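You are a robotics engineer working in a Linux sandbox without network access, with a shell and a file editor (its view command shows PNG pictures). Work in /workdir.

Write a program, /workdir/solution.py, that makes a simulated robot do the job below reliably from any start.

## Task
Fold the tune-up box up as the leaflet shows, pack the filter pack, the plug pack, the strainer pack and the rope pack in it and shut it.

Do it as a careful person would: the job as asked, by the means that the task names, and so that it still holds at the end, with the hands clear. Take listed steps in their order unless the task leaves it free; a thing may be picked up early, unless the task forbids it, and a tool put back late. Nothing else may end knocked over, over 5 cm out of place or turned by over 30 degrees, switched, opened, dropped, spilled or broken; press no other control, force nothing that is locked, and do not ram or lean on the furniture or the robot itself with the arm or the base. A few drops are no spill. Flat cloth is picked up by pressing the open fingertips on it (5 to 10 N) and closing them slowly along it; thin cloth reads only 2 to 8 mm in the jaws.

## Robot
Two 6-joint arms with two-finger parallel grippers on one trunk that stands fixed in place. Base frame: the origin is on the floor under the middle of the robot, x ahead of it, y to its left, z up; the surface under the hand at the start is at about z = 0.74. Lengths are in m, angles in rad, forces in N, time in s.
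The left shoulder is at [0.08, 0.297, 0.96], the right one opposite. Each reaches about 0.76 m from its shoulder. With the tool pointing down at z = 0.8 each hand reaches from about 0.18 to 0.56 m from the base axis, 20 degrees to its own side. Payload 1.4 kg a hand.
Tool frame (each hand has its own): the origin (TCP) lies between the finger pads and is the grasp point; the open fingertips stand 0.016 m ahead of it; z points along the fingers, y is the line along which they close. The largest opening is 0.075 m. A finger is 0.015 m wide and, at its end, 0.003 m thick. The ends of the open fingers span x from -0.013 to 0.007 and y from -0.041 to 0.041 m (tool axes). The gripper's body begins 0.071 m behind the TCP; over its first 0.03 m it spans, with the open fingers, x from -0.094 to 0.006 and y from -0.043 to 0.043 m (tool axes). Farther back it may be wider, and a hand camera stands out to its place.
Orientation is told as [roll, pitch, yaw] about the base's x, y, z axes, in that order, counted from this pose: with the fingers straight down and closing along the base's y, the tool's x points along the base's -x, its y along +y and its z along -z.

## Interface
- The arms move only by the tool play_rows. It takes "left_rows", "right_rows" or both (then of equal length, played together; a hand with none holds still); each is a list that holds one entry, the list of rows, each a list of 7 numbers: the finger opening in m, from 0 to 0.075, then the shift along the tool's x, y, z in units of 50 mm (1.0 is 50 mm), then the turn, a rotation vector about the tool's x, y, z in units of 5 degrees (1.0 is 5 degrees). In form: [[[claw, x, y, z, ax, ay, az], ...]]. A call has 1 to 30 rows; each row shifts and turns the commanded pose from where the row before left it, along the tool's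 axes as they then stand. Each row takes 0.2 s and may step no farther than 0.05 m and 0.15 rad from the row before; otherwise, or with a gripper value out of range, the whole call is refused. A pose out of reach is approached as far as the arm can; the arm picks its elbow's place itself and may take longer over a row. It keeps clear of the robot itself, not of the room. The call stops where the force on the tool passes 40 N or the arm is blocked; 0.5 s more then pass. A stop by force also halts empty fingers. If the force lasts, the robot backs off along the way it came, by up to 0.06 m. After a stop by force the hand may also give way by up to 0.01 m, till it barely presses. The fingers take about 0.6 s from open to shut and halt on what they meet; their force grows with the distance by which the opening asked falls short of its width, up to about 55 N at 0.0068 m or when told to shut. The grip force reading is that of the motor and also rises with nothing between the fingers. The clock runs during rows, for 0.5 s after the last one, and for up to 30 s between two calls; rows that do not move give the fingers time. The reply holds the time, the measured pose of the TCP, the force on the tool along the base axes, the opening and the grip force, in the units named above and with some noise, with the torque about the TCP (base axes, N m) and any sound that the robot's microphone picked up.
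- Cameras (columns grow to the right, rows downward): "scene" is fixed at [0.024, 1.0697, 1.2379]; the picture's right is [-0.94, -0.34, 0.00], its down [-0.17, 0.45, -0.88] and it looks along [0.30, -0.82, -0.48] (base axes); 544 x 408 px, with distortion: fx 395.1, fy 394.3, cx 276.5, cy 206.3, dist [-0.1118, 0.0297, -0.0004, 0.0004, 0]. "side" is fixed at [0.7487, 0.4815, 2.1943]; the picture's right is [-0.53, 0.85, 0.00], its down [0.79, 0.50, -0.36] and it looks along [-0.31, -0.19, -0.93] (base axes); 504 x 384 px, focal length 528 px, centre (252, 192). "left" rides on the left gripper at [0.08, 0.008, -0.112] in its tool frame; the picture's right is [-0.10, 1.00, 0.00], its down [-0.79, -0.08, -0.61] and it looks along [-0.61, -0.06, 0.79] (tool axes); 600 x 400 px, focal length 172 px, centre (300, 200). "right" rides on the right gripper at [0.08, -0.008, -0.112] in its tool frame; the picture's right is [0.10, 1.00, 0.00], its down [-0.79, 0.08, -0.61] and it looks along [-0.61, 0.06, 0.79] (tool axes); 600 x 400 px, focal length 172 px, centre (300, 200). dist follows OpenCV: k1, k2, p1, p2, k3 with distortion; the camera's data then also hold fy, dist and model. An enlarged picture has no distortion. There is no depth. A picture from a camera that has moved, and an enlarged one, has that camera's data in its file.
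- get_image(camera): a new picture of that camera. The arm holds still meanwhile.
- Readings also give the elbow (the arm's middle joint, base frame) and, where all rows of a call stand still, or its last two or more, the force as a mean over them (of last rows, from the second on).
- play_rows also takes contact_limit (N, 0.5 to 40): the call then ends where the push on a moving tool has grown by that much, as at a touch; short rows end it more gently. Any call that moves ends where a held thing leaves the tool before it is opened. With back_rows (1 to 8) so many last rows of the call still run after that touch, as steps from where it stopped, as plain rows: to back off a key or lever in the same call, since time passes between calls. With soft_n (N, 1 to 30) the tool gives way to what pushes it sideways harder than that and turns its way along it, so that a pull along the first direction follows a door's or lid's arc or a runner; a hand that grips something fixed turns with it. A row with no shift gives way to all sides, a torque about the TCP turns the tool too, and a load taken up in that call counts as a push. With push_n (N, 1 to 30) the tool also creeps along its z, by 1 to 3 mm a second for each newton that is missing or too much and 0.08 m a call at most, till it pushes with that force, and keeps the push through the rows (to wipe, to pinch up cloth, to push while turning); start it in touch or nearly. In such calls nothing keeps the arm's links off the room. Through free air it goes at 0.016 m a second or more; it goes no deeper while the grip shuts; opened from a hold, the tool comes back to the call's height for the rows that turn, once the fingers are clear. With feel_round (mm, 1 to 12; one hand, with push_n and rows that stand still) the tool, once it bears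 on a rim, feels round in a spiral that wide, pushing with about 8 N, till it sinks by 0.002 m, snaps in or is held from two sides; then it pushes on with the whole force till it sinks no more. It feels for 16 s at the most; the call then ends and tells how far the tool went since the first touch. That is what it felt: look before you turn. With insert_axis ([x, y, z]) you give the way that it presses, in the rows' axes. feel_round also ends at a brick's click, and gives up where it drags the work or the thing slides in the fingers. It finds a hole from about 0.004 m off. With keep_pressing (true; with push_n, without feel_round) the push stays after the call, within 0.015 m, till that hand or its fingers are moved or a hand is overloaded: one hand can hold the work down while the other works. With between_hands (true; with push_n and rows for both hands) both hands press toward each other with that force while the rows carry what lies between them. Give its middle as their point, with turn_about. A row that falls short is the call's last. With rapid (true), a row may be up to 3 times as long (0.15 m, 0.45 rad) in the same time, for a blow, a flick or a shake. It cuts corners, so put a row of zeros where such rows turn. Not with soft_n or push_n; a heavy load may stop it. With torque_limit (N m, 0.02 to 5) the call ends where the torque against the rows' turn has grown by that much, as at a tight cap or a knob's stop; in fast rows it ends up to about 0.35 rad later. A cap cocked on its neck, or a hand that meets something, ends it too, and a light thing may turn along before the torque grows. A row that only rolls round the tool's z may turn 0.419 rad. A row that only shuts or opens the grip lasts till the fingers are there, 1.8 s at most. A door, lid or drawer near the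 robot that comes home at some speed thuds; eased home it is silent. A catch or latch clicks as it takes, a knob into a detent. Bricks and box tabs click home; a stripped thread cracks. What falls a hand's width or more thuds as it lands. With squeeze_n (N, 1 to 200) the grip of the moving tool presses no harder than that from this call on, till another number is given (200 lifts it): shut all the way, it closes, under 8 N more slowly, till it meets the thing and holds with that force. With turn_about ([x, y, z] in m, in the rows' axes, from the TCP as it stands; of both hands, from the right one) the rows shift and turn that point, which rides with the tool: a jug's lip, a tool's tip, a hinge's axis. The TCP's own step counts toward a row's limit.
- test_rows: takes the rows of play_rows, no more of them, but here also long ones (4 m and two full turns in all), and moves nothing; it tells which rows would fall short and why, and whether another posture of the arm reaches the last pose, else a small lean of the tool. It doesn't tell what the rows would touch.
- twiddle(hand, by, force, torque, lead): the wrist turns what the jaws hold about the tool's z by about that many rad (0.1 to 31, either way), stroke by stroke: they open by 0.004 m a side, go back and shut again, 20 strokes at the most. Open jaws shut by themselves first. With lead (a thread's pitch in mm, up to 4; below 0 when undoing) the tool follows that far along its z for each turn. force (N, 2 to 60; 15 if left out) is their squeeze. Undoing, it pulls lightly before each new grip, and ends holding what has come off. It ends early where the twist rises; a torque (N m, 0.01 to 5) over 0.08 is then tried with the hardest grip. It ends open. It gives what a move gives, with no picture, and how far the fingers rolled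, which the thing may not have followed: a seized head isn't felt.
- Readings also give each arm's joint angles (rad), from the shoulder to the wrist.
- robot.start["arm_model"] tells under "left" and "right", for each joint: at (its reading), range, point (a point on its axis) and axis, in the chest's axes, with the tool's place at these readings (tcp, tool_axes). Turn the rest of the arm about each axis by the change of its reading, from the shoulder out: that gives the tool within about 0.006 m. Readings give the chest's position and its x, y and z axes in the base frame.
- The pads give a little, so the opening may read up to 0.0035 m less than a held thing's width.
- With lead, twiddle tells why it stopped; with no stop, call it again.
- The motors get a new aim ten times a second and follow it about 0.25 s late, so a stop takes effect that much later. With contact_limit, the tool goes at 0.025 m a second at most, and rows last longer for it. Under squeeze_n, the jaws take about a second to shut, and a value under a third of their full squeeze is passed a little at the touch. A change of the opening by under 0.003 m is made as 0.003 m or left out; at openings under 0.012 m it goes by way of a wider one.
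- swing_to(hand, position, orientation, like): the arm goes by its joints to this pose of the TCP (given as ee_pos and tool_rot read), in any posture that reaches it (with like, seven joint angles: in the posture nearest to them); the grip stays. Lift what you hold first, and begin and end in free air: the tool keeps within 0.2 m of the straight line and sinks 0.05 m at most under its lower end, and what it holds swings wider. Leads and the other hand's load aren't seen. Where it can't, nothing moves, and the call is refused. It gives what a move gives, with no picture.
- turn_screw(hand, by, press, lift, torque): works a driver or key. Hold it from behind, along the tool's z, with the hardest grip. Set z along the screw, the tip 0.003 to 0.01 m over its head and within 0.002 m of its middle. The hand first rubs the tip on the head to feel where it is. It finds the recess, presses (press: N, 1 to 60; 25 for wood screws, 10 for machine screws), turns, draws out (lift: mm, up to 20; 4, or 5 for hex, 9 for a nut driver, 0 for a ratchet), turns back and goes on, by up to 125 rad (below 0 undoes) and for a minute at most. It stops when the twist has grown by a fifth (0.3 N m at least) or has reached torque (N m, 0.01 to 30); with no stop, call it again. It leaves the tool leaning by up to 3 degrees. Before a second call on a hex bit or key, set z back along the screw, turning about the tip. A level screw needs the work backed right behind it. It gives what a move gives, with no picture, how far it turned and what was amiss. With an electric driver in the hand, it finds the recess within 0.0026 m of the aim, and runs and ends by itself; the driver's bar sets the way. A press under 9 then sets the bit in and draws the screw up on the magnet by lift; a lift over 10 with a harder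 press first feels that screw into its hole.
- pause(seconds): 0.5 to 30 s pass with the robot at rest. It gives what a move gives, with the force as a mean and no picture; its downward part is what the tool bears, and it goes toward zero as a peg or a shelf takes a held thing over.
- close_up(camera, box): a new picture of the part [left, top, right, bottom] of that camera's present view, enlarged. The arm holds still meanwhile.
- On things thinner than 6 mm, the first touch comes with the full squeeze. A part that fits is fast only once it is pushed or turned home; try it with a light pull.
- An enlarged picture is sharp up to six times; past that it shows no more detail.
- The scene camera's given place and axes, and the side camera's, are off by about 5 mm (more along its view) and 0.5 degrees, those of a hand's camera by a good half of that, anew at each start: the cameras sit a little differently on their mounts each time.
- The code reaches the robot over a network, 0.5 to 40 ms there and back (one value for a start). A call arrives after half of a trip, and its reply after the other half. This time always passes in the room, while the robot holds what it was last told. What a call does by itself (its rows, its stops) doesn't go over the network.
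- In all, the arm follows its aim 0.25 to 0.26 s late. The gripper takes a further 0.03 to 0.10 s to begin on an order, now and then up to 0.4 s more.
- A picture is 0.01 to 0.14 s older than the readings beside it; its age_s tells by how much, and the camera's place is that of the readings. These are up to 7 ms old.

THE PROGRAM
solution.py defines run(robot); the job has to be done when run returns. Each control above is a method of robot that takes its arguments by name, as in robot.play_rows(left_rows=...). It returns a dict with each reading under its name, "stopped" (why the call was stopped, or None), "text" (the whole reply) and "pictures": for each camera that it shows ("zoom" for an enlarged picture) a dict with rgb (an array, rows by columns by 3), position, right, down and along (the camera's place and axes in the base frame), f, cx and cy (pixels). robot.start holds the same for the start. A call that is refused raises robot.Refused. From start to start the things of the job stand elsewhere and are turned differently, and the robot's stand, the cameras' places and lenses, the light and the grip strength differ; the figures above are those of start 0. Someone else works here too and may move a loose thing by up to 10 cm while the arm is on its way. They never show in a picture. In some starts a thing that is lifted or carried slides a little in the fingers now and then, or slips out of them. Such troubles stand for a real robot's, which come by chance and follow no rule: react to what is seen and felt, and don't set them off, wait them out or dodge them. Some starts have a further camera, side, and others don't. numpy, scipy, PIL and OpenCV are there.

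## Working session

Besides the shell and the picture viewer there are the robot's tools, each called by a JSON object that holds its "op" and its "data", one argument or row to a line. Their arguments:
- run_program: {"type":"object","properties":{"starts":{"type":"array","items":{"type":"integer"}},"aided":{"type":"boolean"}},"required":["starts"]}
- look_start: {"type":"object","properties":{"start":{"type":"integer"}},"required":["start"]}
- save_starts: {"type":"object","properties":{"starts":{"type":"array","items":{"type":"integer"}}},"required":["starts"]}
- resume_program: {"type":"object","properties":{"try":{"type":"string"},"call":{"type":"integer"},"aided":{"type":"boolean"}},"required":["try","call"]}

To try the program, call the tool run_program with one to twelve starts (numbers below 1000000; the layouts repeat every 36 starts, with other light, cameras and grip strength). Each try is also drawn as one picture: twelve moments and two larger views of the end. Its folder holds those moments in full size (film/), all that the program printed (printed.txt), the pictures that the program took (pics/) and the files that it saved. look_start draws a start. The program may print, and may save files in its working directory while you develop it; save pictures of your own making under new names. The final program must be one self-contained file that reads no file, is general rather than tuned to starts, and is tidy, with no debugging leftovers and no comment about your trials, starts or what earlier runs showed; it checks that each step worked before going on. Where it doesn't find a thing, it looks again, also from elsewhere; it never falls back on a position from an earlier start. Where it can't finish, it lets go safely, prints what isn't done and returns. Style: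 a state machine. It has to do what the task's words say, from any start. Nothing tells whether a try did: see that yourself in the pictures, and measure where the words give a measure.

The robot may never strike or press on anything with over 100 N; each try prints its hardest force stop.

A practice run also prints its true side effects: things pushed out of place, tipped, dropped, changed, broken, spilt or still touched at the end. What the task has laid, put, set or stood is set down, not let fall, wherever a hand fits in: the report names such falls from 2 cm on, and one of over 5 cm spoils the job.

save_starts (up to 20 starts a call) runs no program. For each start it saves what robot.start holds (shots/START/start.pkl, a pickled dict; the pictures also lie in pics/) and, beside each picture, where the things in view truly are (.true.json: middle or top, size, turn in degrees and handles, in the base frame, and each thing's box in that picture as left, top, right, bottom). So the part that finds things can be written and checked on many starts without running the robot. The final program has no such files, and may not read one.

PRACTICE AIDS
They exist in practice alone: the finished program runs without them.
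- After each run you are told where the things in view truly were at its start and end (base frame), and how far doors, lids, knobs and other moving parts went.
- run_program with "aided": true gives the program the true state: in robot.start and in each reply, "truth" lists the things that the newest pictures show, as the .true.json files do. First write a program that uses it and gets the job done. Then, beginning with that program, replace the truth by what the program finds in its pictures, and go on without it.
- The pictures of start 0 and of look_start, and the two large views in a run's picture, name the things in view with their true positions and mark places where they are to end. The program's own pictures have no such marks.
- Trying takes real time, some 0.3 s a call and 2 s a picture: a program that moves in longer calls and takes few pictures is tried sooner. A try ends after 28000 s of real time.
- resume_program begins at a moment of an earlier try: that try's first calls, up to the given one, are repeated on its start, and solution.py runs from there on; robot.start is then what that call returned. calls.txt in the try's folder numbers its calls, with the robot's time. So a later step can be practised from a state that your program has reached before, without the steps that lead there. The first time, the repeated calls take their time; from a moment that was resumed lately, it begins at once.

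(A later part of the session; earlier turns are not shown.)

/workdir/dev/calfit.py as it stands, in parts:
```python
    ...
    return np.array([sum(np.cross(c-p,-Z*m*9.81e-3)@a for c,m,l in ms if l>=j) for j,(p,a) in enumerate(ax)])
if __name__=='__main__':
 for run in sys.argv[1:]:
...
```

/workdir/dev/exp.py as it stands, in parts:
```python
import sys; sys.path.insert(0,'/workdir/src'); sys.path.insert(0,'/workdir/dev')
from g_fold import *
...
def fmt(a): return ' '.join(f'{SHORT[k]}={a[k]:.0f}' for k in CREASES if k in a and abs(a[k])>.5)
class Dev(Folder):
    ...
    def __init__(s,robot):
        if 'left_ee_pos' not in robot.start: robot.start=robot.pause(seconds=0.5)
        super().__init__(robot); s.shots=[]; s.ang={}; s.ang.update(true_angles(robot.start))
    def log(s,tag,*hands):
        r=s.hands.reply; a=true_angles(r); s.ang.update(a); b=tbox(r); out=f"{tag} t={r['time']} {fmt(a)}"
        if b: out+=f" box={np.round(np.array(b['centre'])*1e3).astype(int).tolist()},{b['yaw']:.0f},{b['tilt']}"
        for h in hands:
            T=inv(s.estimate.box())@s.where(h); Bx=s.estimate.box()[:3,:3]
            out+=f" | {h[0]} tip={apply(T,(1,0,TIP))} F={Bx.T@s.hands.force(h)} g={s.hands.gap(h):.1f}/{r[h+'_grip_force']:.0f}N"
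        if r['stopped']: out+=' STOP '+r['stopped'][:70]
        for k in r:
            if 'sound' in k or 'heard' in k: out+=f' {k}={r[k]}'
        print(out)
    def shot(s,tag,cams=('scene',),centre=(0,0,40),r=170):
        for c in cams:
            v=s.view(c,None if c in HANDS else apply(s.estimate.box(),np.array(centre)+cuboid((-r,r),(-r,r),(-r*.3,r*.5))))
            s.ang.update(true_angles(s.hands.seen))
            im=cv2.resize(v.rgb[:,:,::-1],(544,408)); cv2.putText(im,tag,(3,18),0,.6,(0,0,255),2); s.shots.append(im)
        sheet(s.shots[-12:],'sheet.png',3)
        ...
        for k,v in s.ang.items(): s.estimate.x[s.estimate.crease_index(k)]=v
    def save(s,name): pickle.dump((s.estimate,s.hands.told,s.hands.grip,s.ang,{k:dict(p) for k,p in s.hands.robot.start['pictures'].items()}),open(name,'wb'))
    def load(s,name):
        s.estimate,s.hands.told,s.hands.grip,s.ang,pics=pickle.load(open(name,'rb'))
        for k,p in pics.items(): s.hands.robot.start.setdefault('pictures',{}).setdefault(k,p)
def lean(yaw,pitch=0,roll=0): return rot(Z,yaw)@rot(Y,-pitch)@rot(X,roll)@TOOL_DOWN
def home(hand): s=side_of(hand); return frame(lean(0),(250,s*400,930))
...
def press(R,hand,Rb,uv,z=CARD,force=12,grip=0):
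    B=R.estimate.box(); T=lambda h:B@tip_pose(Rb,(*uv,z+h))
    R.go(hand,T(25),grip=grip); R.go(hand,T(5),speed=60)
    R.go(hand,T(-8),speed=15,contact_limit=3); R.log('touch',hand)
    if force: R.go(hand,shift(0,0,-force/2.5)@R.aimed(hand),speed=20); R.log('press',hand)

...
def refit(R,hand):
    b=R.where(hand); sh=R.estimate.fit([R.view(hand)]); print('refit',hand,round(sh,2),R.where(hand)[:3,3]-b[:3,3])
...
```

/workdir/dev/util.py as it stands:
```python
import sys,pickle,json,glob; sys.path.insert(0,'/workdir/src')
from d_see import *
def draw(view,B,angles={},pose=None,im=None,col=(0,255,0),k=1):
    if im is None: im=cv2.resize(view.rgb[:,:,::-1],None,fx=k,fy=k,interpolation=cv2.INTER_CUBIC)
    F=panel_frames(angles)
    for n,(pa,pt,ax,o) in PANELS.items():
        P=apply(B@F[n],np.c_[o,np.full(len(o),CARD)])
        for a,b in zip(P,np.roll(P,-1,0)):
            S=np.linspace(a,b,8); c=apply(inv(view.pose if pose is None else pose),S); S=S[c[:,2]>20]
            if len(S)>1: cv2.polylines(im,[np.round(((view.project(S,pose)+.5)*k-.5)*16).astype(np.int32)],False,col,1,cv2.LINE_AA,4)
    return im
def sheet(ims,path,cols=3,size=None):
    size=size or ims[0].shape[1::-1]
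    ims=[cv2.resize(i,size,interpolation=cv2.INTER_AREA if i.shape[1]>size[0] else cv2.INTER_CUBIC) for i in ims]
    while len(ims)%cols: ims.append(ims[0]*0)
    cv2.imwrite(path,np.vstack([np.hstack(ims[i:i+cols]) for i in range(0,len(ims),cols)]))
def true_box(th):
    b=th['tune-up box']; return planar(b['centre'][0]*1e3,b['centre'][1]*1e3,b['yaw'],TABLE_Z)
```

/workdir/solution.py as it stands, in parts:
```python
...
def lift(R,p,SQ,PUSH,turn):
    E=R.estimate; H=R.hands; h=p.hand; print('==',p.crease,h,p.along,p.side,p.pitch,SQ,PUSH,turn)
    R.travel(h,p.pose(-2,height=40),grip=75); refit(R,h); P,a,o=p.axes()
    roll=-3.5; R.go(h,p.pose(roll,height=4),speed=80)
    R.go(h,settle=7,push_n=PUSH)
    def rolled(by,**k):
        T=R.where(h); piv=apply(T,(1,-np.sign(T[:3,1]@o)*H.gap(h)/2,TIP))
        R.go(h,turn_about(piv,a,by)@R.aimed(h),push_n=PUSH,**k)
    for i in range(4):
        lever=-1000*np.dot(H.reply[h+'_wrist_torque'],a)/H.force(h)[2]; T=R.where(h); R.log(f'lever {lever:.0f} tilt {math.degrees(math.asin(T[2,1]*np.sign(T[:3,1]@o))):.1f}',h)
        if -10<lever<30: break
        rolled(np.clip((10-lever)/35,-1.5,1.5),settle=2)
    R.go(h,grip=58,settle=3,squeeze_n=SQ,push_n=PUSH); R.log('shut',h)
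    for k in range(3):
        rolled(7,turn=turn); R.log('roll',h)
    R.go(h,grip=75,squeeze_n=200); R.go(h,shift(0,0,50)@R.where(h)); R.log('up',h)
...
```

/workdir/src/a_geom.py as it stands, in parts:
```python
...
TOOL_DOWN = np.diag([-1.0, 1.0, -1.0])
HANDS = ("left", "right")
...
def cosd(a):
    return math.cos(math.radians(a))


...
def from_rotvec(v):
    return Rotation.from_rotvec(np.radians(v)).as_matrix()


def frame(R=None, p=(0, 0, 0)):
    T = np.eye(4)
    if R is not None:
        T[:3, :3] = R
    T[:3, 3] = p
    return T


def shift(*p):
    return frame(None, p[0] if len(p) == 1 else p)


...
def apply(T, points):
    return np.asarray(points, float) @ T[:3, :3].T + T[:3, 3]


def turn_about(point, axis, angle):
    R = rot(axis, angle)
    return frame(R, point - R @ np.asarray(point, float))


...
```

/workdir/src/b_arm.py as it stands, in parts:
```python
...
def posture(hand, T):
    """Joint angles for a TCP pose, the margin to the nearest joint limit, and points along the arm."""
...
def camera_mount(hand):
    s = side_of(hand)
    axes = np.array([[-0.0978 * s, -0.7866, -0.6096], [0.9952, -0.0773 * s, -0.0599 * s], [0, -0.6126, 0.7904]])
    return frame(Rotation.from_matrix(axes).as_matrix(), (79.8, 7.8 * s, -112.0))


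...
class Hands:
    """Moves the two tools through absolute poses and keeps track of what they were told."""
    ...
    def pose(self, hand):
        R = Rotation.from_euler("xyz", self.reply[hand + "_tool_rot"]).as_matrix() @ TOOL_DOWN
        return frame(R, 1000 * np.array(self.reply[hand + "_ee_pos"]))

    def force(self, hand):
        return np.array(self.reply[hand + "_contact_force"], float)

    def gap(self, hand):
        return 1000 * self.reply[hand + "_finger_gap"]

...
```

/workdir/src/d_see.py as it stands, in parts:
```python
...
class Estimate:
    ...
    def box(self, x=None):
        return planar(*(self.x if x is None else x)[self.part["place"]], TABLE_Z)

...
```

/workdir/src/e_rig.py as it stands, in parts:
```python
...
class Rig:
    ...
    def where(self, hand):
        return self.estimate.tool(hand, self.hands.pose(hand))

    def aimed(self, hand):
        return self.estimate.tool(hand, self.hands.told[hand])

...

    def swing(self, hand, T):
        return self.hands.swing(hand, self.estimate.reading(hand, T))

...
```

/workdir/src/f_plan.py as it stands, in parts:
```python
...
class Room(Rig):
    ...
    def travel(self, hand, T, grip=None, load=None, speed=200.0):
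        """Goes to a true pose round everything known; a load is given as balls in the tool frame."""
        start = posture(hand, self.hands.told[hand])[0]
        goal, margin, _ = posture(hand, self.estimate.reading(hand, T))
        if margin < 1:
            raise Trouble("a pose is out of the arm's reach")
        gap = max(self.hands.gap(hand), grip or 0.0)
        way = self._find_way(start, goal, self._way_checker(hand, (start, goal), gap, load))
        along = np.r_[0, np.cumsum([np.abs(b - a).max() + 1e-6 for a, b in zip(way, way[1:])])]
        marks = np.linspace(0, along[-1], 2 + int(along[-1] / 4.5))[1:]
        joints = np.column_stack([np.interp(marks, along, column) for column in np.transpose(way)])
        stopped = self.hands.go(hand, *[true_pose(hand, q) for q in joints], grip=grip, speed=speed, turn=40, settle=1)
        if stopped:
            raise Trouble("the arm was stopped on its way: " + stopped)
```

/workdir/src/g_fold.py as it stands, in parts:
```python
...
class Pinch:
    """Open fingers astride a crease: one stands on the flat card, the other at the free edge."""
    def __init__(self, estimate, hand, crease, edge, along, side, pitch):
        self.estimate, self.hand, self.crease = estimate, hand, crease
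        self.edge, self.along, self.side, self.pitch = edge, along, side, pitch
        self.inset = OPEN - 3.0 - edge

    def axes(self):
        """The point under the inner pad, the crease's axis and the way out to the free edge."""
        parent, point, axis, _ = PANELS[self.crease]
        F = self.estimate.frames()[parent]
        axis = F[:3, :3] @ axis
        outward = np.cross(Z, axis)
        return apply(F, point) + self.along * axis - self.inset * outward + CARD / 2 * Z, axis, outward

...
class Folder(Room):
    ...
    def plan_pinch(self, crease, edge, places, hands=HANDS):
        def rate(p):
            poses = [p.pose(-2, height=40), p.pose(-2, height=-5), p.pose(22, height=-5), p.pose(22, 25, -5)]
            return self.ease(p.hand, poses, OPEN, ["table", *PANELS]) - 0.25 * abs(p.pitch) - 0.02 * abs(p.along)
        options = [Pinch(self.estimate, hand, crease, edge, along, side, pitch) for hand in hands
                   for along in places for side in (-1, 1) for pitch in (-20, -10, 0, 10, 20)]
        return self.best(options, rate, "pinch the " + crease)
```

{"op": "resume_program", "data": {
  "try": "015_start21",
  "call": 54,
  "aided": true
}}

```text
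start 21: the program crashed; ended at 48 s after 3 calls; force stops 0; side effects: none; picture: runs/025_start21/film.png
truly, at the start (base frame, m): tune-up box middle [0.462, 0.039, 0.741], turned -1.0 degrees; filter pack middle [0.372, -0.276, 0.753], turned 173.0 degrees; tune-up box inside top [0.462, 0.041, 0.743], turned -1.0 degrees; plug pack middle [0.489, -0.223, 0.752], turned 16.0 degrees; strainer pack middle [0.621, -0.353, 0.754], turned 8.0 degrees; rope pack middle [0.631, -0.236, 0.752], turned -141.0 degrees; tune-up box left side middle [0.339, 0.042, 0.741], turned to 0.0 degrees (shut 90.0, open 0.0); tune-up box left front ear middle [0.337, -0.071, 0.741], turned to -0.0 degrees (shut 90.0, open 0.0); tune-up box left back ear middle [0.341, 0.154, 0.741], turned to 0.0 degrees (shut 90.0, open 0.0); tune-up box front wall middle [0.46, -0.074, 0.741], turned to -0.0 degrees (shut 90.0, open 0.0); tune-up box back wall middle [0.464, 0.153, 0.741], turned to -0.0 degrees (shut 90.0, open 0.0); tune-up box wall top middle [0.459, -0.104, 0.741], turned to -0.0 degrees (shut 90.0, open 0.0); tune-up box left lid wing middle [0.354, 0.266, 0.741], turned to 0.0 degrees (shut 90.0, open 0.0); tune-up box inner wall middle [0.459, -0.133, 0.741], turned to -0.0 degrees (shut 90.0, open 0.0); tune-up box lid middle [0.466, 0.261, 0.741], turned to 0.0 degrees (shut 90.0, open 0.0); tune-up box right side middle [0.585, 0.037, 0.741], turned to 0.0 degrees (shut 90.0, open 0.0)
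truly, at the end (base frame, m): tune-up box middle [0.46, 0.039, 0.742], turned -1.0 degrees; filter pack middle [0.372, -0.276, 0.753], turned 173.0 degrees; tune-up box inside top [0.46, 0.04, 0.743], turned -1.0 degrees; plug pack middle [0.489, -0.223, 0.752], turned 16.0 degrees; strainer pack middle [0.621, -0.353, 0.754], turned 8.0 degrees; rope pack middle [0.631, -0.236, 0.752], turned -141.0 degrees; tune-up box back wall middle [0.462, 0.152, 0.742], turned to 0.0 degrees (shut 90.0, open 0.0); tune-up box right back ear middle [0.585, 0.149, 0.742], turned to 0.0 degrees (shut 90.0, open 0.0); tune-up box right side middle [0.583, 0.036, 0.742], turned to 0.0 degrees (shut 90.0, open 0.0); tune-up box left back ear middle [0.339, 0.154, 0.742], turned to 0.0 degrees (shut 90.0, open 0.0); tune-up box left side middle [0.337, 0.041, 0.742], turned to 0.0 degrees (shut 90.0, open 0.0); tune-up box lid middle [0.464, 0.26, 0.742], turned to -0.0 degrees (shut 90.0, open 0.0); tune-up box front wall middle [0.458, -0.075, 0.742], turned to 0.0 degrees (shut 90.0, open 0.0); tune-up box right lid wing middle [0.577, 0.261, 0.742], turned to 0.0 degrees (shut 90.0, open 0.0); tune-up box right front ear middle [0.581, -0.076, 0.742], turned to 0.0 degrees (shut 90.0, open 0.0); tune-up box wall top middle [0.457, -0.104, 0.742], turned to 0.0 degrees (shut 90.0, open 0.0)
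truly, parts that move: tune-up box left side turns from 90 (shut) to 0 (open) degrees: 0 at the start, 0 to 0 on the way, 0 at the end; tune-up box left front ear turns from 90 (shut) to 0 (open) degrees: -0 at the start, -0 to -0 on the way, -0 at the end; tune-up box left back ear turns from 90 (shut) to 0 (open) degrees: 0 at the start, 0 to 0 on the way, 0 at the end; tune-up box front wall turns from 90 (shut) to 0 (open) degrees: -0 at the start, -0 to -0 on the way, 0 at the end; tune-up box back wall turns from 90 (shut) to 0 (open) degrees: -0 at the start, -0 to -0 on the way, 0 at the end; tune-up box wall top turns from 90 (shut) to 0 (open) degrees: -0 at the start, -0 to -0 on the way, 0 at the end; tune-up box left lid wing turns from 90 (shut) to 0 (open) degrees: 0 at the start, 0 to 0 on the way, 0 at the end; tune-up box inner wall turns from 90 (shut) to 0 (open) degrees: -0 at the start, -0 to -0 on the way, -0 at the end
Traceback (most recent call last):
  File "solution.py", line 20, in run
    try: go(robot)
         ~~^^^^^^^
  File "solution.py", line 26, in go
    lift(R,R.plan_pinch('near side',53.2,(-40,0,40),['left']),17,24,30)
           ~~~~~~~~~~~~^^^^^^^^^^^^^^^^^^^^^^^^^^^^^^^^^^^^^^
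  File "/workdir/src/g_fold.py", line 49, in plan_pinch
    return self.best(options, rate, "pinch the " + crease)
           ~~~~~~~~~^^^^^^^^^^^^^^^^^^^^^^^^^^^^^^^^^^^^^^
  File "/workdir/src/g_fold.py", line 31, in best
    rated = [(rate(option), i) for i, option in enumerate(options)]
              ~~~~^^^^^^^^
  File "/workdir/src/g_fold.py", line 46, in rate
    return self.ease(p.hand, poses, OPEN, ["table", *PANELS]) - 0.25 * abs(p.pitch) - 0.02 * abs(p.along)
           ~~~~~~~~~^^^^^^^^^^^^^^^^^^^^^^^^^^^^^^^^^^^^^^^^^
  File "/workdir/src/g_fold.py", line 41, in ease
    return min(min(self.joint_room(hand, T) - 5, self.room(hand, T, gap, blocks, touched), 20) for T in poses)
  File "/workdir/src/g_fold.py", line 41, in <genexpr>
    return min(min(self.joint_room(hand, T) - 5, self.room(hand, T, gap, blocks, touched), 20) for T in poses)
                                                 ~~~~~~~~~^^^^^^^^^^^^^^^^^^^^^^^^^^^^^^^
  File "/workdir/src/f_plan.py", line 63, in room
    gaps = [blocks.gaps(body).min(), blocks.gaps(fingers)[free].min(), (body[:, 2] - body[:, 3]).min() - TABLE_Z]
                                     ~~~~~~~~~~~~~~~~~~~~~~~~~~~~~~^^
ValueError: zero-size array to reduction operation minimum which has no identity
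```

```bash
cd /workdir; sed -i 's/blocks.gaps(fingers)\[free\].min(), /blocks.gaps(fingers)[free].min(initial=99.0),\n                /' src/f_plan.py
cat > dev/mock.py <<'EOF'
"""dry run: python3 dev/mock.py [state.pkl]  (kinematics only)"""
import sys,pickle,os,runpy,copy; sys.path.insert(0,'/workdir/src'); sys.path.insert(0,'/workdir/dev')
from b_arm import *
class Mock:
    class Refused(Exception): pass
    mock=True
    def __init__(s):
        s.start=pickle.load(open('/workdir/shots/21/start.pkl','rb')); s.r=dict(s.start); s.r['stopped']=None; s.r['text']=''; s.n=0
        s.start['stopped']=None
        s.T={h:Hands(s).pose(h) for h in HANDS}
    def put(s,h,T):
        s.T[h]=T; s.r[h+'_ee_pos']=(T[:3,3]/1000).tolist(); s.r[h+'_tool_rot']=Rotation.from_matrix(T[:3,:3]@TOOL_DOWN).as_euler('xyz').tolist()
    def play_rows(s,**k):
        s.n+=1; assert set(k)<={'left_rows','right_rows','contact_limit','back_rows','soft_n','push_n','keep_pressing','torque_limit','squeeze_n','turn_about','rapid'},k
        for h in HANDS:
            if h+'_rows' in k:
                rows=k[h+'_rows'][0]; assert 1<=len(rows)<=30
                T=s.T[h]
                for r in rows:
                    assert 0<=r[0]<=.075 and np.linalg.norm(r[1:4])<=1 and np.linalg.norm(r[4:])*5<=8.59,r
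                    T=T@frame(from_rotvec(np.array(r[4:])*5),np.array(r[1:4])*50)
                s.put(h,T); s.r[h+'_finger_gap']=max(rows[-1][0],.003); s.r[h+'_contact_force']=[0,0,k.get('push_n',.1)]
        s.r['time']+=1; return copy.copy(s.r)
    def pause(s,seconds): return copy.copy(s.r)
    def swing_to(s,hand,position,orientation,like):
        s.put(hand,frame(Rotation.from_euler('xyz',orientation).as_matrix()@TOOL_DOWN,np.array(position)*1e3)); return copy.copy(s.r)
    def pic(s,c):
        p=dict(s.start['pictures'][c])
        if c in HANDS:
            C=s.T[c]@camera_mount(c); p.update(position=C[:3,3]/1e3,right=C[:3,0],down=C[:3,1],along=C[:3,2],rgb=p['rgb']*0)
        return p
    def get_image(s,camera): return {'pictures':{camera:s.pic(camera)}}
    def close_up(s,camera,box): return {'pictures':{'zoom':s.pic(camera)}}
if __name__=='__main__':
    os.makedirs('/tmp/mock',exist_ok=True); os.chdir('/tmp/mock')
    m=Mock(); runpy.run_path('/workdir/solution.py')['run'](m); print('calls',m.n)
EOF
python3 - <<'EOF'
p='/workdir/dev/exp.py'; s=open(p).read()
s=s.replace("        for k,p in pics.items(): s.hands.robot","        if getattr(s.hands.robot,'__class__').__name__=='Mock':\n            for h in HANDS: s.hands.robot.put(h,s.hands.told[h])\n            s.hands.reply=s.hands.robot.pause(1)\n        for k,p in pics.items(): s.hands.robot")
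open(p,'w').write(s)
EOF
python3 dev/mock.py 2>&1 | grep -v "^lever\|^roll\|^shut" | cut -c1-150 | tail -20
```

```text
best pinch the near side: 17.5 16
== near side left 0 1 -10 17 24 30
refit left 0.0 [ 0.2  0.7 -0.7]
up t=12.0  | l tip=[-113.8    5.9   64.2] F=[0.  0.  0.1] g=75.0/0N
best pinch the flap: 20.0 12
== flap left 0 -1 0 17 24 30
refit left 0.0 [-0.1  0.  -0. ]
up t=21.0  | l tip=[  0.  311.6  65.4] F=[0.  0.  0.1] g=75.0/0N
best pinch the near wing: 15.4 7
== near wing left 230 1 0 17 24 30
refit left 0.0 [ 0.  0. -0.]
up t=30.0  | l tip=[-101.3  230.    65.3] F=[0.  0.  0.1] g=75.0/0N
best pinch the inner: 17.5 16
== inner right 0 1 -10 17 24 30
refit right 0.0 [ 0.2 -2.   1.2]
up t=40.0  | r tip=[  -5.9 -162.1   64.1] F=[0.  0.  0.1] g=75.0/0N

calls 40
```

{"op": "resume_program", "data": {
  "try": "015_start21",
  "call": 54,
  "aided": true
}}

```text
start 21: the program ran to its end; ended at 139 s after 57 calls; force stops 1, the hardest at 59 N; side effects: none; picture: runs/026_start21/film.png
truly, at the start (base frame, m): tune-up box middle [0.462, 0.039, 0.741], turned -1.0 degrees; filter pack middle [0.372, -0.276, 0.753], turned 173.0 degrees; tune-up box inside top [0.462, 0.041, 0.743], turned -1.0 degrees; plug pack middle [0.489, -0.223, 0.752], turned 16.0 degrees; strainer pack middle [0.621, -0.353, 0.754], turned 8.0 degrees; rope pack middle [0.631, -0.236, 0.752], turned -141.0 degrees; tune-up box left side middle [0.339, 0.042, 0.741], turned to 0.0 degrees (shut 90.0, open 0.0); tune-up box left front ear middle [0.337, -0.071, 0.741], turned to -0.0 degrees (shut 90.0, open 0.0); tune-up box left back ear middle [0.341, 0.154, 0.741], turned to 0.0 degrees (shut 90.0, open 0.0); tune-up box front wall middle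 [0.46, -0.074, 0.741], turned to -0.0 degrees (shut 90.0, open 0.0); tune-up box back wall middle [0.464, 0.153, 0.741], turned to -0.0 degrees (shut 90.0, open 0.0); tune-up box wall top middle [0.459, -0.104, 0.741], turned to -0.0 degrees (shut 90.0, open 0.0); tune-up box left lid wing middle [0.354, 0.266, 0.741], turned to 0.0 degrees (shut 90.0, open 0.0); tune-up box inner wall middle [0.459, -0.133, 0.741], turned to -0.0 degrees (shut 90.0, open 0.0); tune-up box lid middle [0.466, 0.261, 0.741], turned to 0.0 degrees (shut 90.0, open 0.0); tune-up box right side middle [0.585, 0.037, 0.741], turned to 0.0 degrees (shut 90.0, open 0.0)
truly, at the end (base frame, m): tune-up box middle [0.462, 0.038, 0.742], turned -1.0 degrees; filter pack middle [0.372, -0.276, 0.753], turned 173.0 degrees; tune-up box inside top [0.462, 0.04, 0.743], turned -1.0 degrees; plug pack middle [0.489, -0.223, 0.752], turned 16.0 degrees; strainer pack middle [0.621, -0.353, 0.754], turned 8.0 degrees; rope pack middle [0.631, -0.236, 0.752], turned -141.0 degrees; tune-up box inner wall middle [0.46, -0.134, 0.742], turned to -0.3 degrees (shut 90.0, open 0.0); tune-up box wall top middle [0.46, -0.105, 0.742], turned to 0.7 degrees (shut 90.0, open 0.0); tune-up box front wall middle [0.461, -0.075, 0.742], turned to -0.0 degrees (shut 90.0, open 0.0); tune-up box left front ear middle [0.338, -0.073, 0.746], turned to 0.0 degrees (shut 90.0, open 0.0); tune-up box right front ear middle [0.584, -0.076, 0.742], turned to 0.0 degrees (shut 90.0, open 0.0); tune-up box left side middle [0.339, 0.04, 0.746], turned to 8.8 degrees (shut 90.0, open 0.0); tune-up box right side middle [0.585, 0.036, 0.742], turned to 0.0 degrees (shut 90.0, open 0.0); tune-up box left lid wing middle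 [0.353, 0.265, 0.745], turned to 9.9 degrees (shut 90.0, open 0.0); tune-up box back wall middle [0.464, 0.151, 0.742], turned to -0.0 degrees (shut 90.0, open 0.0); tune-up box lid flap middle [0.467, 0.363, 0.742], turned to 0.1 degrees (shut 90.0, open 0.0)
truly, parts that move: tune-up box left side turns from 90 (shut) to 0 (open) degrees: 0 at the start, 0 to 27.4 on the way, 8.8 at the end; tune-up box left front ear turns from 90 (shut) to 0 (open) degrees: -0 at the start, -0 to -0 on the way, 0 at the end; tune-up box left back ear turns from 90 (shut) to 0 (open) degrees: 0 at the start, 0 to 0 on the way, 0 at the end; tune-up box front wall turns from 90 (shut) to 0 (open) degrees: -0 at the start, -0.1 to -0 on the way, -0 at the end; tune-up box back wall turns from 90 (shut) to 0 (open) degrees: -0 at the start, -0.1 to -0 on the way, -0 at the end; tune-up box wall top turns from 90 (shut) to 0 (open) degrees: -0 at the start, -0 to 13.6 on the way, 0.7 at the end; tune-up box left lid wing turns from 90 (shut) to 0 (open) degrees: 0 at the start, 0 to 30 on the way, 9.9 at the end; tune-up box inner wall turns from 90 (shut) to 0 (open) degrees: -0 at the start, -0.3 to 13.8 on the way, -0.3 at the end
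ox=[462, 39, 742],-1,0 | l tip=[ -1.1 307.5  -0.3] F=[ 0.3 -1.3 24.1] g=58.4/6N
roll t=87.2 nS=9 box=[462, 39, 742],-1,0 | l tip=[ -2.3 303.9   2. ] F=[ 1.2  0.  25.7] g=57.0/0N
roll t=88.2 nS=9 box=[462, 39, 742],-1,0 | l tip=[ -2.1 304.6   6. ] F=[ 0.4 -1.7 25.7] g=57.0/0N
roll t=89.1 nS=9 box=[462, 39, 742],-1,0 | l tip=[ -2.1 302.9   9.6] F=[ 0.4 -4.6 26.3] g=56.7/0N
up t=90.9 nS=9 box=[462, 39, 742],-1,0 | l tip=[ -2.7 307.   36. ] F=[ 0.5  0.2 -1.6] g=74.9/0N
best pinch the near wing: 15.4 7
== near wing left 230 1 0 17 24 30
refit left 0.88 [ 1.8  1.4 -0.3]
lever -25 tilt -1.6 t=99.2 nS=9 box=[462, 39, 742],-1,0 | l tip=[-107.1  232.     1.4] F=[-1.6 -3.4 27.3] g=74.5/0N
lever 31 tilt -1.0 t=100.3 nS=9 box=[462, 39, 742],-1,0 | l tip=[-106.7  232.5    1.7] F=[-6.7 -6.  23.3] g=74.2/0N
lever 31 tilt -1.2 t=101.5 nS=9 box=[462, 39, 742],-1,0 | l tip=[-106.8  232.4    1.3] F=[-6.4 -5.8 25.5] g=74.2/0N
lever -22 tilt -1.5 t=102.6 nS=9 box=[462, 39, 742],-1,0 | l tip=[-107.1  232.4    1.3] F=[-0.6 -4.7 25.7] g=74.5/0N
shut t=109.8 nS=9 box=[462, 39, 742],-1,0 | l tip=[-104.9  232.3    1.7] F=[-5.1 -2.9 21.7] g=64.8/13N
roll t=111.3 nS=9 nW=10 box=[462, 39, 742],-1,0 | l tip=[-104.2  232.9    5.2] F=[-4.  -5.  23.8] g=64.4/14N
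roll t=112.7 nS=9 nW=21 box=[462, 39, 742],-1,0 | l tip=[-102.6  232.5    8.9] F=[-1.2 -5.1 22.5] g=63.7/14N
roll t=114.2 nS=9 nW=30 box=[462, 39, 742],-1,0 | l tip=[-104.   232.9   12. ] F=[ 1.5 -4.3 22. ] g=59.5/8N
up t=116.0 nS=9 nW=10 box=[462, 39, 742],-1,0 | l tip=[-108.5  232.9   48.3] F=[ 1.4 -1.7 -1.7] g=74.5/0N
best pinch the inner: 17.5 16
== inner right 0 1 -10 17 24 30
refit right 0.96 [-0.   4.4  2.5]
lever -40 tilt -2.6 t=126.0 nS=9 nW=10 box=[462, 39, 742],-1,0 | r tip=[  -7.9 -165.2   -1. ] F=[-3.3 -0.2 25.7] g=74.9/0N
lever -1 tilt -1.7 t=127.2 nS=9 nW=10 box=[462, 39, 742],-1,0 | r tip=[  -8.9 -163.2   -1.4] F=[-4.9 -2.4 23.3] g=74.9/0N
shut t=133.3 nS=9 nW=10 box=[462, 38, 742],-1,0 | r tip=[  -9.1 -164.4   -1.5] F=[-0.8 -3.  23.8] g=68.9/14N
roll t=134.7 R=5 I=5 nS=9 nW=10 box=[462, 38, 742],-1,0 | r tip=[ -10.1 -164.6    2.4] F=[-0.9 -4.9 24.3] g=68.3/14N
roll t=136.1 R=10 I=10 nS=9 nW=10 box=[462, 38, 742],-1,0 | r tip=[ -11.7 -164.9    6.3] F=[-3.  -3.7 23.6] g=67.5/15N
roll t=137.7 R=14 I=14 nS=9 nW=10 box=[462, 38, 742],-1,0 | r tip=[ -12.6 -168.4    9.6] F=[ 0.3  1.  22.6] g=60.5/9N
up t=139.5 R=1 nS=9 nW=10 box=[462, 38, 742],-1,0 | r tip=[  -7.2 -173.6   38.9] F=[-2.7 -1.7  0. ] g=74.5/0N
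R=1 nS=9 nW=10
```

```bash
cd /workdir; head -22 runs/026_start21/printed.txt | cut -c1-170; tail -8 runs/026_start21/calls.txt | cut -c1-200
```

```text
best pinch the near side: 17.5 16
== near side left 0 1 -10 17 24 30
refit left 0.92 [ 1.2  1.7 -2.1]
lever -39 tilt -2.8 t=54.4  box=[462, 40, 742],-1,0 | l tip=[-115.9    5.8    1.5] F=[ 0.4  1.  26.2] g=74.9/0N
lever -28 tilt -1.7 t=55.5  box=[462, 40, 741],-1,0 | l tip=[-115.     6.3    1.1] F=[-1.2  2.5 24.4] g=74.9/0N
lever 35 tilt -1.3 t=56.6  box=[462, 40, 741],-1,0 | l tip=[-114.     7.6    0.3] F=[-8.1  1.2 25.4] g=74.5/0N
lever -22 tilt -1.7 t=57.7  box=[462, 40, 741],-1,0 | l tip=[-114.1    7.5    0.4] F=[-1.5 -0.  26.6] g=74.5/0N
shut t=64.9  box=[462, 40, 741],-1,0 | l tip=[-112.6    7.3    0.8] F=[-4.5 -0.5 23.5] g=72.4/15N
roll t=66.4 nS=9 box=[463, 40, 741],-1,0 | l tip=[-111.7    7.3    4.6] F=[-4.1  0.9 26.3] g=72.1/15N
roll t=67.8 nS=19 box=[463, 40, 741],-1,0 | l tip=[-110.5    7.     9. ] F=[-2.8  0.4 24.5] g=71.1/14N
roll t=69.6 nS=27 box=[463, 40, 741],-1,0 | l tip=[-112.9    6.9   12.7] F=[ 2.3 -1.1 21.7] g=61.9/8N
up t=71.4 nS=9 box=[463, 40, 741],-1,0 | l tip=[-116.6    3.4   44.2] F=[ 0.9 -0.2 -0.5] g=74.9/0N
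best pinch the flap: 20.0 12
== flap left 0 -1 0 17 24 30
refit left 0.86 [ 1.3 -2.7  2.5]
lever -40 tilt -3.1 t=79.8 nS=9 box=[463, 40, 742],-1,0 | l tip=[ -2.4 307.7   0.9] F=[ 3.6 -4.1 23.8] g=74.5/0N
lever -35 tilt -2.0 t=80.9 nS=9 box=[463, 40, 742],-1,0 | l tip=[ -0.7 307.7   0.9] F=[ 1.5 -3.7 24.3] g=74.5/0N
lever -34 tilt -0.6 t=82.0 nS=9 box=[463, 40, 742],-1,0 | l tip=[ -0.5 307.8   0.3] F=[ 1.3 -3.7 23.7] g=74.5/0N
lever -3 tilt 0.1 t=83.1 nS=9 box=[463, 40, 742],-1,0 | l tip=[ -0.3 307.1   0.1] F=[ 0.2 -1.8 25.1] g=74.5/0N
shut t=86.3 nS=9 box=[462, 39, 742],-1,0 | l tip=[ -1.1 307.5  -0.3] F=[ 0.3 -1.3 24.1] g=58.4/6N
roll t=87.2 nS=9 box=[462, 39, 742],-1,0 | l tip=[ -2.3 303.9   2. ] F=[ 1.2  0.  25.7] g=57.0/0N
roll t=88.2 nS=9 box=[462, 39, 742],-1,0 | l tip=[ -2.1 304.6   6. ] F=[ 0.4 -1.7 25.7] g=57.0/0N
104 127.2 s play_rows
105 133.3 s play_rows
106 134.7 s play_rows
107 136.1 s play_rows
108 137.7 s play_rows
109 138.6 s play_rows
110 139.5 s play_rows
111 139.5 s close_up
```

```bash
cd /workdir; python3 - <<'EOF'
p='/workdir/src/e_rig.py'; s=open(p).read()
s=s.replace('''    def swing(self, hand, T):''','''    def rebase(self, hand):
        """Takes the pose of a free hand as its command, which pushing lets drift."""
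        self.hands.told[hand] = self.hands.pose(hand)

    def home_in(self, hand, T, within=1.2, **options):
        """Brings a free hand to a pose, making up for what the soft joints fall short."""
        self.go(hand, T, **{"speed": 80.0, "settle": 1, **options})
        for _ in range(3):
            if np.linalg.norm(apply(self.where(hand), TIP * Z) - apply(T, TIP * Z)) < within:
                break
            self.rebase(hand)
            self.go(hand, T, settle=1)

    def swing(self, hand, T):''')
open(p,'w').write(s)
p='/workdir/src/f_plan.py'; s=open(p).read()
s=s.replace("        start = posture(hand, self.hands.told[hand])[0]","        self.rebase(hand)\n        start = posture(hand, self.hands.told[hand])[0]")
open(p,'w').write(s)
p='/workdir/src/g_fold.py'; s=open(p).read()
s=s.replace("OPEN - 3.0 - edge","OPEN - 4.5 - edge")
open(p,'w').write(s)
p='/workdir/dev/exp.py'; s=open(p).read()
s=s.replace("super().__init__(robot); s.shots=[]","super().__init__(robot); mv=s.hands.move\n        def loud(*a,**k):\n            r=mv(*a,**k)\n            if r: print('   !!',r[:150])\n            return r\n        s.hands.move=loud; s.shots=[]")
s=s.replace("""        if r['stopped']: out+=' STOP '+r['stopped'][:70]\n""","")
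s=s.replace("""out+=f" box={np.round(np.array(b['centre'])*1e3).astype(int).tolist()},{b['yaw']:.0f},{b['tilt']}\"""","""out+=f" box={b['centre'][0]*1e3:.0f},{b['centre'][1]*1e3:.0f},{b['yaw']:.0f}"+(f" z{b['centre'][2]*1e3:.0f} tilt{b['tilt']}" if b['tilt'] or b['centre'][2]>.7435 else '')""")
s=s.replace("""tip={apply(T,(1,0,TIP))} F={Bx.T@s.hands.force(h)}""","""{ints(apply(T,(1,0,TIP)))} F={ints(Bx.T@s.hands.force(h))}""").replace("def fmt(a)","def ints(v): return ','.join(f'{x:.0f}' for x in v)\ndef fmt(a)").replace("""f"{tag} t={r['time']} {fmt(a)}\"""","""f"{tag} {fmt(a)}\"""")
open(p,'w').write(s)
EOF
cat > solution.py <<'EOF'
import sys; sys.path.insert(0,'/workdir/dev')
from exp import *
def lift(R,p,SQ,PUSH,top,BIAS):
    E=R.estimate; H=R.hands; h=p.hand; print('==',p.crease,h,p.along,p.side,p.pitch,SQ,PUSH,BIAS)
    R.travel(h,p.pose(-3,height=35),grip=75); refit(R,h); P,a,o=p.axes()
    R.home_in(h,p.pose(-3,height=5))
    R.go(h,settle=7,push_n=PUSH)
    def tilt(): T=R.where(h); return math.degrees(math.asin(T[2,1]*np.sign(T[:3,1]@o)))
    def rolled(by,bias=0,**k):
        T=R.where(h); s=-np.sign(T[:3,1]@o); piv=apply(T,(1,s*H.gap(h)/2,TIP))
        R.go(h,turn_about(piv,a,by)@R.aimed(h)@shift(0,s*bias,0),push_n=PUSH,**k)
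    for i in range(7):
        lever=-1000*np.dot(H.reply[h+'_wrist_torque'],a)/H.force(h)[2]
        if lever>-28: break
        rolled(.8,settle=1)
    R.log(f'level {i} lever {lever:.0f} tilt {tilt():.1f}',h)
    R.go(h,grip=55,settle=3,squeeze_n=SQ,push_n=PUSH); R.log('shut',h)
    while tilt()<top-5 and H.reply[h+'_grip_force']>4:
        rolled(9,9*BIAS,turn=30); R.log(f'roll {tilt():.0f}',h)
    R.go(h,grip=75,squeeze_n=200); R.go(h,shift(0,0,60)@R.aimed(h)); R.log('up',h)
def run(robot):
  try: go(robot)
  except Trouble as e: print(e)
def go(robot):
    R=Dev(robot); R.load('/workdir/dev/s21a.pkl'); E=R.estimate; B=E.box(); H=R.hands
    R.go('right',shift(0,0,80)@R.aimed('right')); R.travel('right',home('right'))
    R.go('left',shift(0,0,40)@R.aimed('left'),grip=75)
    lift(R,R.plan_pinch('flap',45.2,(-50,0,50),['left']),17,24,45,.7)
    lift(R,R.plan_pinch('near wing',44.7,(230,),['left']),17,24,36,.4)
    R.travel('left',home('left'))
    lift(R,R.plan_pinch('inner',51.6,(-20,0,20),['right']),17,24,45,.7)
    R.shot('end',('scene',),centre=(0,0,20),r=230); print(fmt(R.ang))
EOF
python3 dev/mock.py 2>&1 | cut -c1-150 | tail -3
```

```text
up  | r -6,-165,65 F=0,0,0 g=75.0/0N

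calls 22
```

{"op": "resume_program", "data": {
  "try": "015_start21",
  "call": 54,
  "aided": true
}}

```text
start 21: the program ran to its end; ended at 111 s after 42 calls; force stops 0; side effects: none; picture: runs/027_start21/film.png
truly, at the start (base frame, m): tune-up box middle [0.462, 0.039, 0.741], turned -1.0 degrees; filter pack middle [0.372, -0.276, 0.753], turned 173.0 degrees; tune-up box inside top [0.462, 0.041, 0.743], turned -1.0 degrees; plug pack middle [0.489, -0.223, 0.752], turned 16.0 degrees; strainer pack middle [0.621, -0.353, 0.754], turned 8.0 degrees; rope pack middle [0.631, -0.236, 0.752], turned -141.0 degrees; tune-up box left side middle [0.339, 0.042, 0.741], turned to 0.0 degrees (shut 90.0, open 0.0); tune-up box left front ear middle [0.337, -0.071, 0.741], turned to -0.0 degrees (shut 90.0, open 0.0); tune-up box left back ear middle [0.341, 0.154, 0.741], turned to 0.0 degrees (shut 90.0, open 0.0); tune-up box front wall middle [0.46, -0.074, 0.741], turned to -0.0 degrees (shut 90.0, open 0.0); tune-up box back wall middle [0.464, 0.153, 0.741], turned to -0.0 degrees (shut 90.0, open 0.0); tune-up box wall top middle [0.459, -0.104, 0.741], turned to -0.0 degrees (shut 90.0, open 0.0); tune-up box left lid wing middle [0.354, 0.266, 0.741], turned to 0.0 degrees (shut 90.0, open 0.0); tune-up box inner wall middle [0.459, -0.133, 0.741], turned to -0.0 degrees (shut 90.0, open 0.0); tune-up box lid middle [0.466, 0.261, 0.741], turned to 0.0 degrees (shut 90.0, open 0.0); tune-up box right side middle [0.585, 0.037, 0.741], turned to 0.0 degrees (shut 90.0, open 0.0)
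truly, at the end (base frame, m): tune-up box middle [0.46, 0.036, 0.742], turned -1.0 degrees; filter pack middle [0.372, -0.276, 0.753], turned 173.0 degrees; tune-up box inside top [0.46, 0.038, 0.743], turned -1.0 degrees; plug pack middle [0.489, -0.223, 0.752], turned 16.0 degrees; strainer pack middle [0.621, -0.353, 0.754], turned 8.0 degrees; rope pack middle [0.631, -0.236, 0.752], turned -141.0 degrees; tune-up box wall top middle [0.457, -0.107, 0.742], turned to 0.4 degrees (shut 90.0, open 0.0); tune-up box inner wall middle [0.456, -0.137, 0.742], turned to -0.1 degrees (shut 90.0, open 0.0); tune-up box front wall middle [0.457, -0.077, 0.742], turned to -0.0 degrees (shut 90.0, open 0.0); tune-up box right front ear middle [0.58, -0.079, 0.742], turned to 0.0 degrees (shut 90.0, open 0.0); tune-up box left front ear middle [0.335, -0.074, 0.742], turned to 0.0 degrees (shut 90.0, open 0.0); tune-up box right side middle [0.583, 0.034, 0.742], turned to 0.0 degrees (shut 90.0, open 0.0); tune-up box left side middle [0.337, 0.038, 0.742], turned to 0.0 degrees (shut 90.0, open 0.0); tune-up box left lid wing middle [0.352, 0.263, 0.747], turned to 14.8 degrees (shut 90.0, open 0.0); tune-up box back wall middle [0.462, 0.149, 0.741], turned to 0.0 degrees (shut 90.0, open 0.0); tune-up box lid flap middle [0.466, 0.359, 0.749], turned to 20.0 degrees (shut 90.0, open 0.0)
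truly, parts that move: tune-up box left side turns from 90 (shut) to 0 (open) degrees: 0 at the start, 0 to 0 on the way, 0 at the end; tune-up box left front ear turns from 90 (shut) to 0 (open) degrees: -0 at the start, -0 to -0 on the way, 0 at the end; tune-up box left back ear turns from 90 (shut) to 0 (open) degrees: 0 at the start, 0 to 0 on the way, 0 at the end; tune-up box front wall turns from 90 (shut) to 0 (open) degrees: -0 at the start, -0 to -0 on the way, -0 at the end; tune-up box back wall turns from 90 (shut) to 0 (open) degrees: -0 at the start, -0 to -0 on the way, 0 at the end; tune-up box wall top turns from 90 (shut) to 0 (open) degrees: -0 at the start, -0 to 0.4 on the way, 0.4 at the end; tune-up box left lid wing turns from 90 (shut) to 0 (open) degrees: 0 at the start, 0 to 40.3 on the way, 14.8 at the end; tune-up box inner wall turns from 90 (shut) to 0 (open) degrees: -0 at the start, -0.1 to -0 on the way, -0.1 at the end
best pinch the flap: 20.0 12
== flap left 0 -1 0 17 24 0.7
refit left 0.92 [ 1.7 -1.9  0.7]
level 0 lever -27 tilt -2.3  box=460,39,-1 | l -2,316,-2 F=1,-2,24 g=74.5/0N
shut  box=460,42,-1 | l -3,316,-2 F=2,2,24 g=63.7/14N
roll 7 T=14 box=460,42,-1 | l -4,314,2 F=1,4,27 g=63.0/15N
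roll 19 T=31 box=460,42,-1 | l -4,310,8 F=-0,2,29 g=61.2/14N
roll 30 T=46 box=460,42,-1 | l -3,309,13 F=0,-0,27 g=56.0/6N
roll 41 T=20 box=460,42,-1 | l -2,305,16 F=2,-2,25 g=53.6/0N
up T=20 box=460,34,-1 | l 0,286,44 F=-3,1,1 g=74.5/0N
best pinch the near wing: 15.4 7
== near wing left 230 1 0 17 24 0.4
refit left 0.88 [ 2.6  6.6 -1.2]
level 1 lever 5 tilt -1.7 T=20 box=460,34,-1 | l -105,230,1 F=-3,-4,21 g=74.5/0N
shut T=20 box=459,34,-1 | l -105,231,1 F=-3,-4,21 g=68.3/13N
roll 8 T=20 nW=15 box=459,34,-1 | l -104,231,6 F=-4,-6,24 g=67.2/14N
roll 18 T=20 nW=29 box=459,34,-1 | l -103,231,11 F=1,-6,23 g=60.9/9N
roll 28 T=20 nW=40 box=459,34,-1 | l -102,231,14 F=0,-3,20 g=56.0/4N
up T=20 nW=15 box=460,34,-1 | l -90,229,56 F=2,-0,-2 g=74.9/0N
best pinch the inner: 17.5 16
== inner right 0 1 -10 17 24 0.7
refit right 0.57 [2.6 0.7 3. ]
level 2 lever -24 tilt -0.4 T=20 nW=15 box=460,34,-1 | r -6,-166,0 F=-2,-0,23 g=74.9/0N
shut T=20 nW=15 box=460,34,-1 | r -6,-167,-0 F=-4,-2,26 g=55.6/5N
roll 10 T=20 nW=15 box=460,34,-1 | r -8,-166,4 F=-2,-4,24 g=54.2/0N
up T=20 nW=15 box=460,36,-1 | r -2,-158,49 F=3,1,-1 g=74.9/0N
T=20 nW=15
```

```bash
cd /workdir; cat > solution.py <<'EOF'
import sys; sys.path.insert(0,'/workdir/dev')
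from exp import *
def lift(R,p,SQ,PUSH,top,BIAS):
    E=R.estimate; H=R.hands; h=p.hand; print('==',p.crease,h,p.along,p.side,p.pitch,SQ,PUSH,BIAS)
    def tilt(): T=R.where(h); return math.degrees(math.asin(T[2,1]*np.sign(T[:3,1]@o)))
    def rolled(by,bias=0,**k):
        T=R.where(h); s=-np.sign(T[:3,1]@o); piv=apply(T,(1,s*H.gap(h)/2,TIP))
        R.go(h,turn_about(piv,a,by)@R.aimed(h)@shift(0,s*bias,0),push_n=PUSH,**k)
    R.travel(h,p.pose(-3,height=35),grip=75); refit(R,h); P,a,o=p.axes()
    for cycle in range(6):
        if cycle==0:
            R.home_in(h,p.pose(-3,height=5)); R.go(h,settle=7,push_n=PUSH)
            for i in range(7):
                lever=-1000*np.dot(H.reply[h+'_wrist_torque'],a)/H.force(h)[2]
                if lever>-28: break
                rolled(.8,settle=1)
            R.log(f'level {i} lever {lever:.0f} tilt {tilt():.1f}',h)
        else:
            R.rebase(h); g=min(75,16+53*cosd(R.ang[p.crease])+10); R.home_in(h,p.pose(1,g,height=5),grip=g); R.go(h,settle=7,push_n=PUSH)
        R.go(h,grip=H.gap(h)-24,settle=3,squeeze_n=SQ,push_n=PUSH); R.log('shut',h)
        while tilt()<top-5 and H.reply[h+'_grip_force']>4:
            rolled(9,9*BIAS,turn=30,grip=max(H.gap(h)-12,15)); R.log(f'roll {tilt():.0f}',h)
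        if cycle%2: H.reply=robot_.pause(seconds=15); R.log('held',h)
        R.go(h,shift(0,0,30)@R.aimed(h),grip=75,squeeze_n=200); R.rebase(h); R.go(h,p.pose(5,height=30)); R.log('up',h)
        if R.ang[p.crease]>80: break
def run(robot):
  global robot_; robot_=robot
  try: go(robot)
  except Trouble as e: print(e)
def go(robot):
    R=Dev(robot); R.load('/workdir/dev/s21a.pkl'); E=R.estimate; B=E.box(); H=R.hands
    R.go('right',shift(0,0,80)@R.aimed('right')); R.travel('right',home('right'))
    R.go('left',shift(0,0,40)@R.aimed('left'),grip=75)
    lift(R,Pinch(E,'left','near side',53.2,30,1,-10),17,24,28,.7)
    R.shot('end',('scene',),centre=(0,0,20),r=230); print(fmt(R.ang))
EOF
python3 dev/mock.py 2>&1 | cut -c1-150 | tail -3
```

```text
up  | l -117,36,35 F=0,0,0 g=75.0/0N

calls 34
```

{"op": "resume_program", "data": {
  "try": "015_start21",
  "call": 54,
  "aided": true
}}

```text
start 21: the program ran to its end; ended at 177 s after 57 calls; force stops 0; side effects: none; picture: runs/028_start21/film.png
truly, at the start (base frame, m): tune-up box middle [0.462, 0.039, 0.741], turned -1.0 degrees; filter pack middle [0.372, -0.276, 0.753], turned 173.0 degrees; tune-up box inside top [0.462, 0.041, 0.743], turned -1.0 degrees; plug pack middle [0.489, -0.223, 0.752], turned 16.0 degrees; strainer pack middle [0.621, -0.353, 0.754], turned 8.0 degrees; rope pack middle [0.631, -0.236, 0.752], turned -141.0 degrees; tune-up box left side middle [0.339, 0.042, 0.741], turned to 0.0 degrees (shut 90.0, open 0.0); tune-up box left front ear middle [0.337, -0.071, 0.741], turned to -0.0 degrees (shut 90.0, open 0.0); tune-up box left back ear middle [0.341, 0.154, 0.741], turned to 0.0 degrees (shut 90.0, open 0.0); tune-up box front wall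 middle [0.46, -0.074, 0.741], turned to -0.0 degrees (shut 90.0, open 0.0); tune-up box back wall middle [0.464, 0.153, 0.741], turned to -0.0 degrees (shut 90.0, open 0.0); tune-up box wall top middle [0.459, -0.104, 0.741], turned to -0.0 degrees (shut 90.0, open 0.0); tune-up box left lid wing middle [0.354, 0.266, 0.741], turned to 0.0 degrees (shut 90.0, open 0.0); tune-up box inner wall middle [0.459, -0.133, 0.741], turned to -0.0 degrees (shut 90.0, open 0.0); tune-up box lid middle [0.466, 0.261, 0.741], turned to 0.0 degrees (shut 90.0, open 0.0); tune-up box right side middle [0.585, 0.037, 0.741], turned to 0.0 degrees (shut 90.0, open 0.0)
truly, at the end (base frame, m): tune-up box middle [0.48, 0.039, 0.741], turned 0.0 degrees; filter pack middle [0.372, -0.276, 0.753], turned 173.0 degrees; tune-up box inside top [0.48, 0.041, 0.743], turned 0.0 degrees; plug pack middle [0.489, -0.223, 0.752], turned 16.0 degrees; strainer pack middle [0.621, -0.353, 0.754], turned 8.0 degrees; rope pack middle [0.631, -0.236, 0.752], turned -141.0 degrees; tune-up box left side middle [0.361, 0.039, 0.756], turned to 32.6 degrees (shut 90.0, open 0.0); tune-up box left back ear middle [0.361, 0.152, 0.756], turned to 0.0 degrees (shut 90.0, open 0.0); tune-up box left front ear middle [0.361, -0.073, 0.756], turned to 0.0 degrees (shut 90.0, open 0.0); tune-up box back wall middle [0.48, 0.152, 0.742], turned to 0.1 degrees (shut 90.0, open 0.0); tune-up box left lid wing middle [0.368, 0.264, 0.742], turned to 0.0 degrees (shut 90.0, open 0.0); tune-up box front wall middle [0.48, -0.074, 0.742], turned to 0.0 degrees (shut 90.0, open 0.0); tune-up box wall top middle [0.48, -0.104, 0.742], turned to -0.0 degrees (shut 90.0, open 0.0); tune-up box lid middle [0.48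, 0.26, 0.742], turned to -0.1 degrees (shut 90.0, open 0.0); tune-up box inner wall middle [0.48, -0.134, 0.742], turned to -0.0 degrees (shut 90.0, open 0.0); tune-up box right side middle [0.603, 0.039, 0.742], turned to 0.0 degrees (shut 90.0, open 0.0)
truly, parts that move: tune-up box left side turns from 90 (shut) to 0 (open) degrees: 0 at the start, 0 to 59.3 on the way, 32.6 at the end; tune-up box left front ear turns from 90 (shut) to 0 (open) degrees: -0 at the start, -0 to -0 on the way, 0 at the end; tune-up box left back ear turns from 90 (shut) to 0 (open) degrees: 0 at the start, 0 to 0 on the way, 0 at the end; tune-up box front wall turns from 90 (shut) to 0 (open) degrees: -0 at the start, -0 to -0 on the way, 0 at the end; tune-up box back wall turns from 90 (shut) to 0 (open) degrees: -0 at the start, -0 to 0.1 on the way, 0.1 at the end; tune-up box wall top turns from 90 (shut) to 0 (open) degrees: -0 at the start, -0 to -0 on the way, -0 at the end; tune-up box left lid wing turns from 90 (shut) to 0 (open) degrees: 0 at the start, 0 to 0 on the way, 0 at the end; tune-up box inner wall turns from 90 (shut) to 0 (open) degrees: -0 at the start, -0 to -0 on the way, -0 at the end
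== near side left 30 1 -10 17 24 0.7
refit left 0.92 [ 2.9  2.4 -2.1]
level 2 lever 25 tilt -1.5  box=460,39,-1 | l -116,38,1 F=-5,1,23 g=74.5/0N
shut  box=459,39,-1 | l -116,38,1 F=-5,1,25 g=68.9/15N
roll 8 nS=13 box=459,39,-1 | l -114,38,6 F=-5,0,26 g=68.3/14N
roll 19 nS=27 box=459,39,-1 | l -113,38,12 F=-1,-1,21 g=62.3/9N
roll 30 nS=12 box=460,39,-1 | l -110,38,15 F=-1,1,15 g=51.8/0N
up nS=12 box=463,39,-1 | l -112,35,34 F=3,-3,-2 g=74.5/0N
shut nS=12 box=463,38,-1 | l -113,37,1 F=-5,0,24 g=65.5/15N
roll 11 nS=25 box=463,38,-1 | l -112,37,7 F=-1,-1,26 g=62.3/13N
roll 21 nS=38 box=463,38,-1 | l -110,37,12 F=-1,-1,22 g=58.4/8N
roll 32 nS=44 box=466,39,-1 | l -111,38,15 F=-2,-0,17 g=49.0/3N
held nS=44 box=465,39,-1 | l -111,37,15 F=2,-1,18 g=48.6/14N
up nS=21 box=470,39,-1 | l -112,36,33 F=3,-1,-0 g=74.5/0N
shut nS=21 box=469,39,-1 | l -110,37,1 F=-4,2,24 g=54.9/15N
roll 10 nS=34 box=469,39,-1 | l -111,36,6 F=-0,-1,20 g=48.3/9N
roll 20 nS=44 box=469,39,-1 | l -109,37,9 F=1,-1,23 g=46.5/14N
roll 31 nS=55 box=469,39,-1 | l -106,37,13 F=0,0,20 g=45.8/14N
up nS=25 box=472,39,-1 | l -112,35,33 F=5,-1,-2 g=74.9/0N
shut nS=25 box=471,39,-1 | l -108,37,1 F=-3,2,24 g=53.6/13N
roll 9 nS=37 box=471,39,-1 | l -106,38,5 F=-2,0,24 g=51.1/11N
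roll 20 nS=48 box=471,39,-1 | l -106,38,10 F=1,-3,19 g=45.5/14N
roll 31 nS=59 box=471,39,-1 | l -103,37,13 F=-0,-0,19 g=44.8/13N
held nS=59 box=471,39,0 | l -104,37,13 F=1,-0,19 g=44.4/15N
up nS=33 box=479,40,0 | l -115,36,35 F=3,-2,-1 g=74.9/0N
shut nS=33 box=478,39,0 | l -104,36,1 F=-3,2,24 g=45.1/0N
up nS=33 box=479,40,0 | l -117,35,35 F=0,0,-0 g=74.9/0N
shut nS=33 box=479,39,0 | l -104,36,0 F=-2,1,25 g=47.6/0N
held nS=33 box=479,39,0 | l -104,36,0 F=-3,1,24 g=47.9/0N
up nS=33 box=480,39,0 | l -117,35,36 F=-2,2,1 g=74.9/0N
nS=33
```

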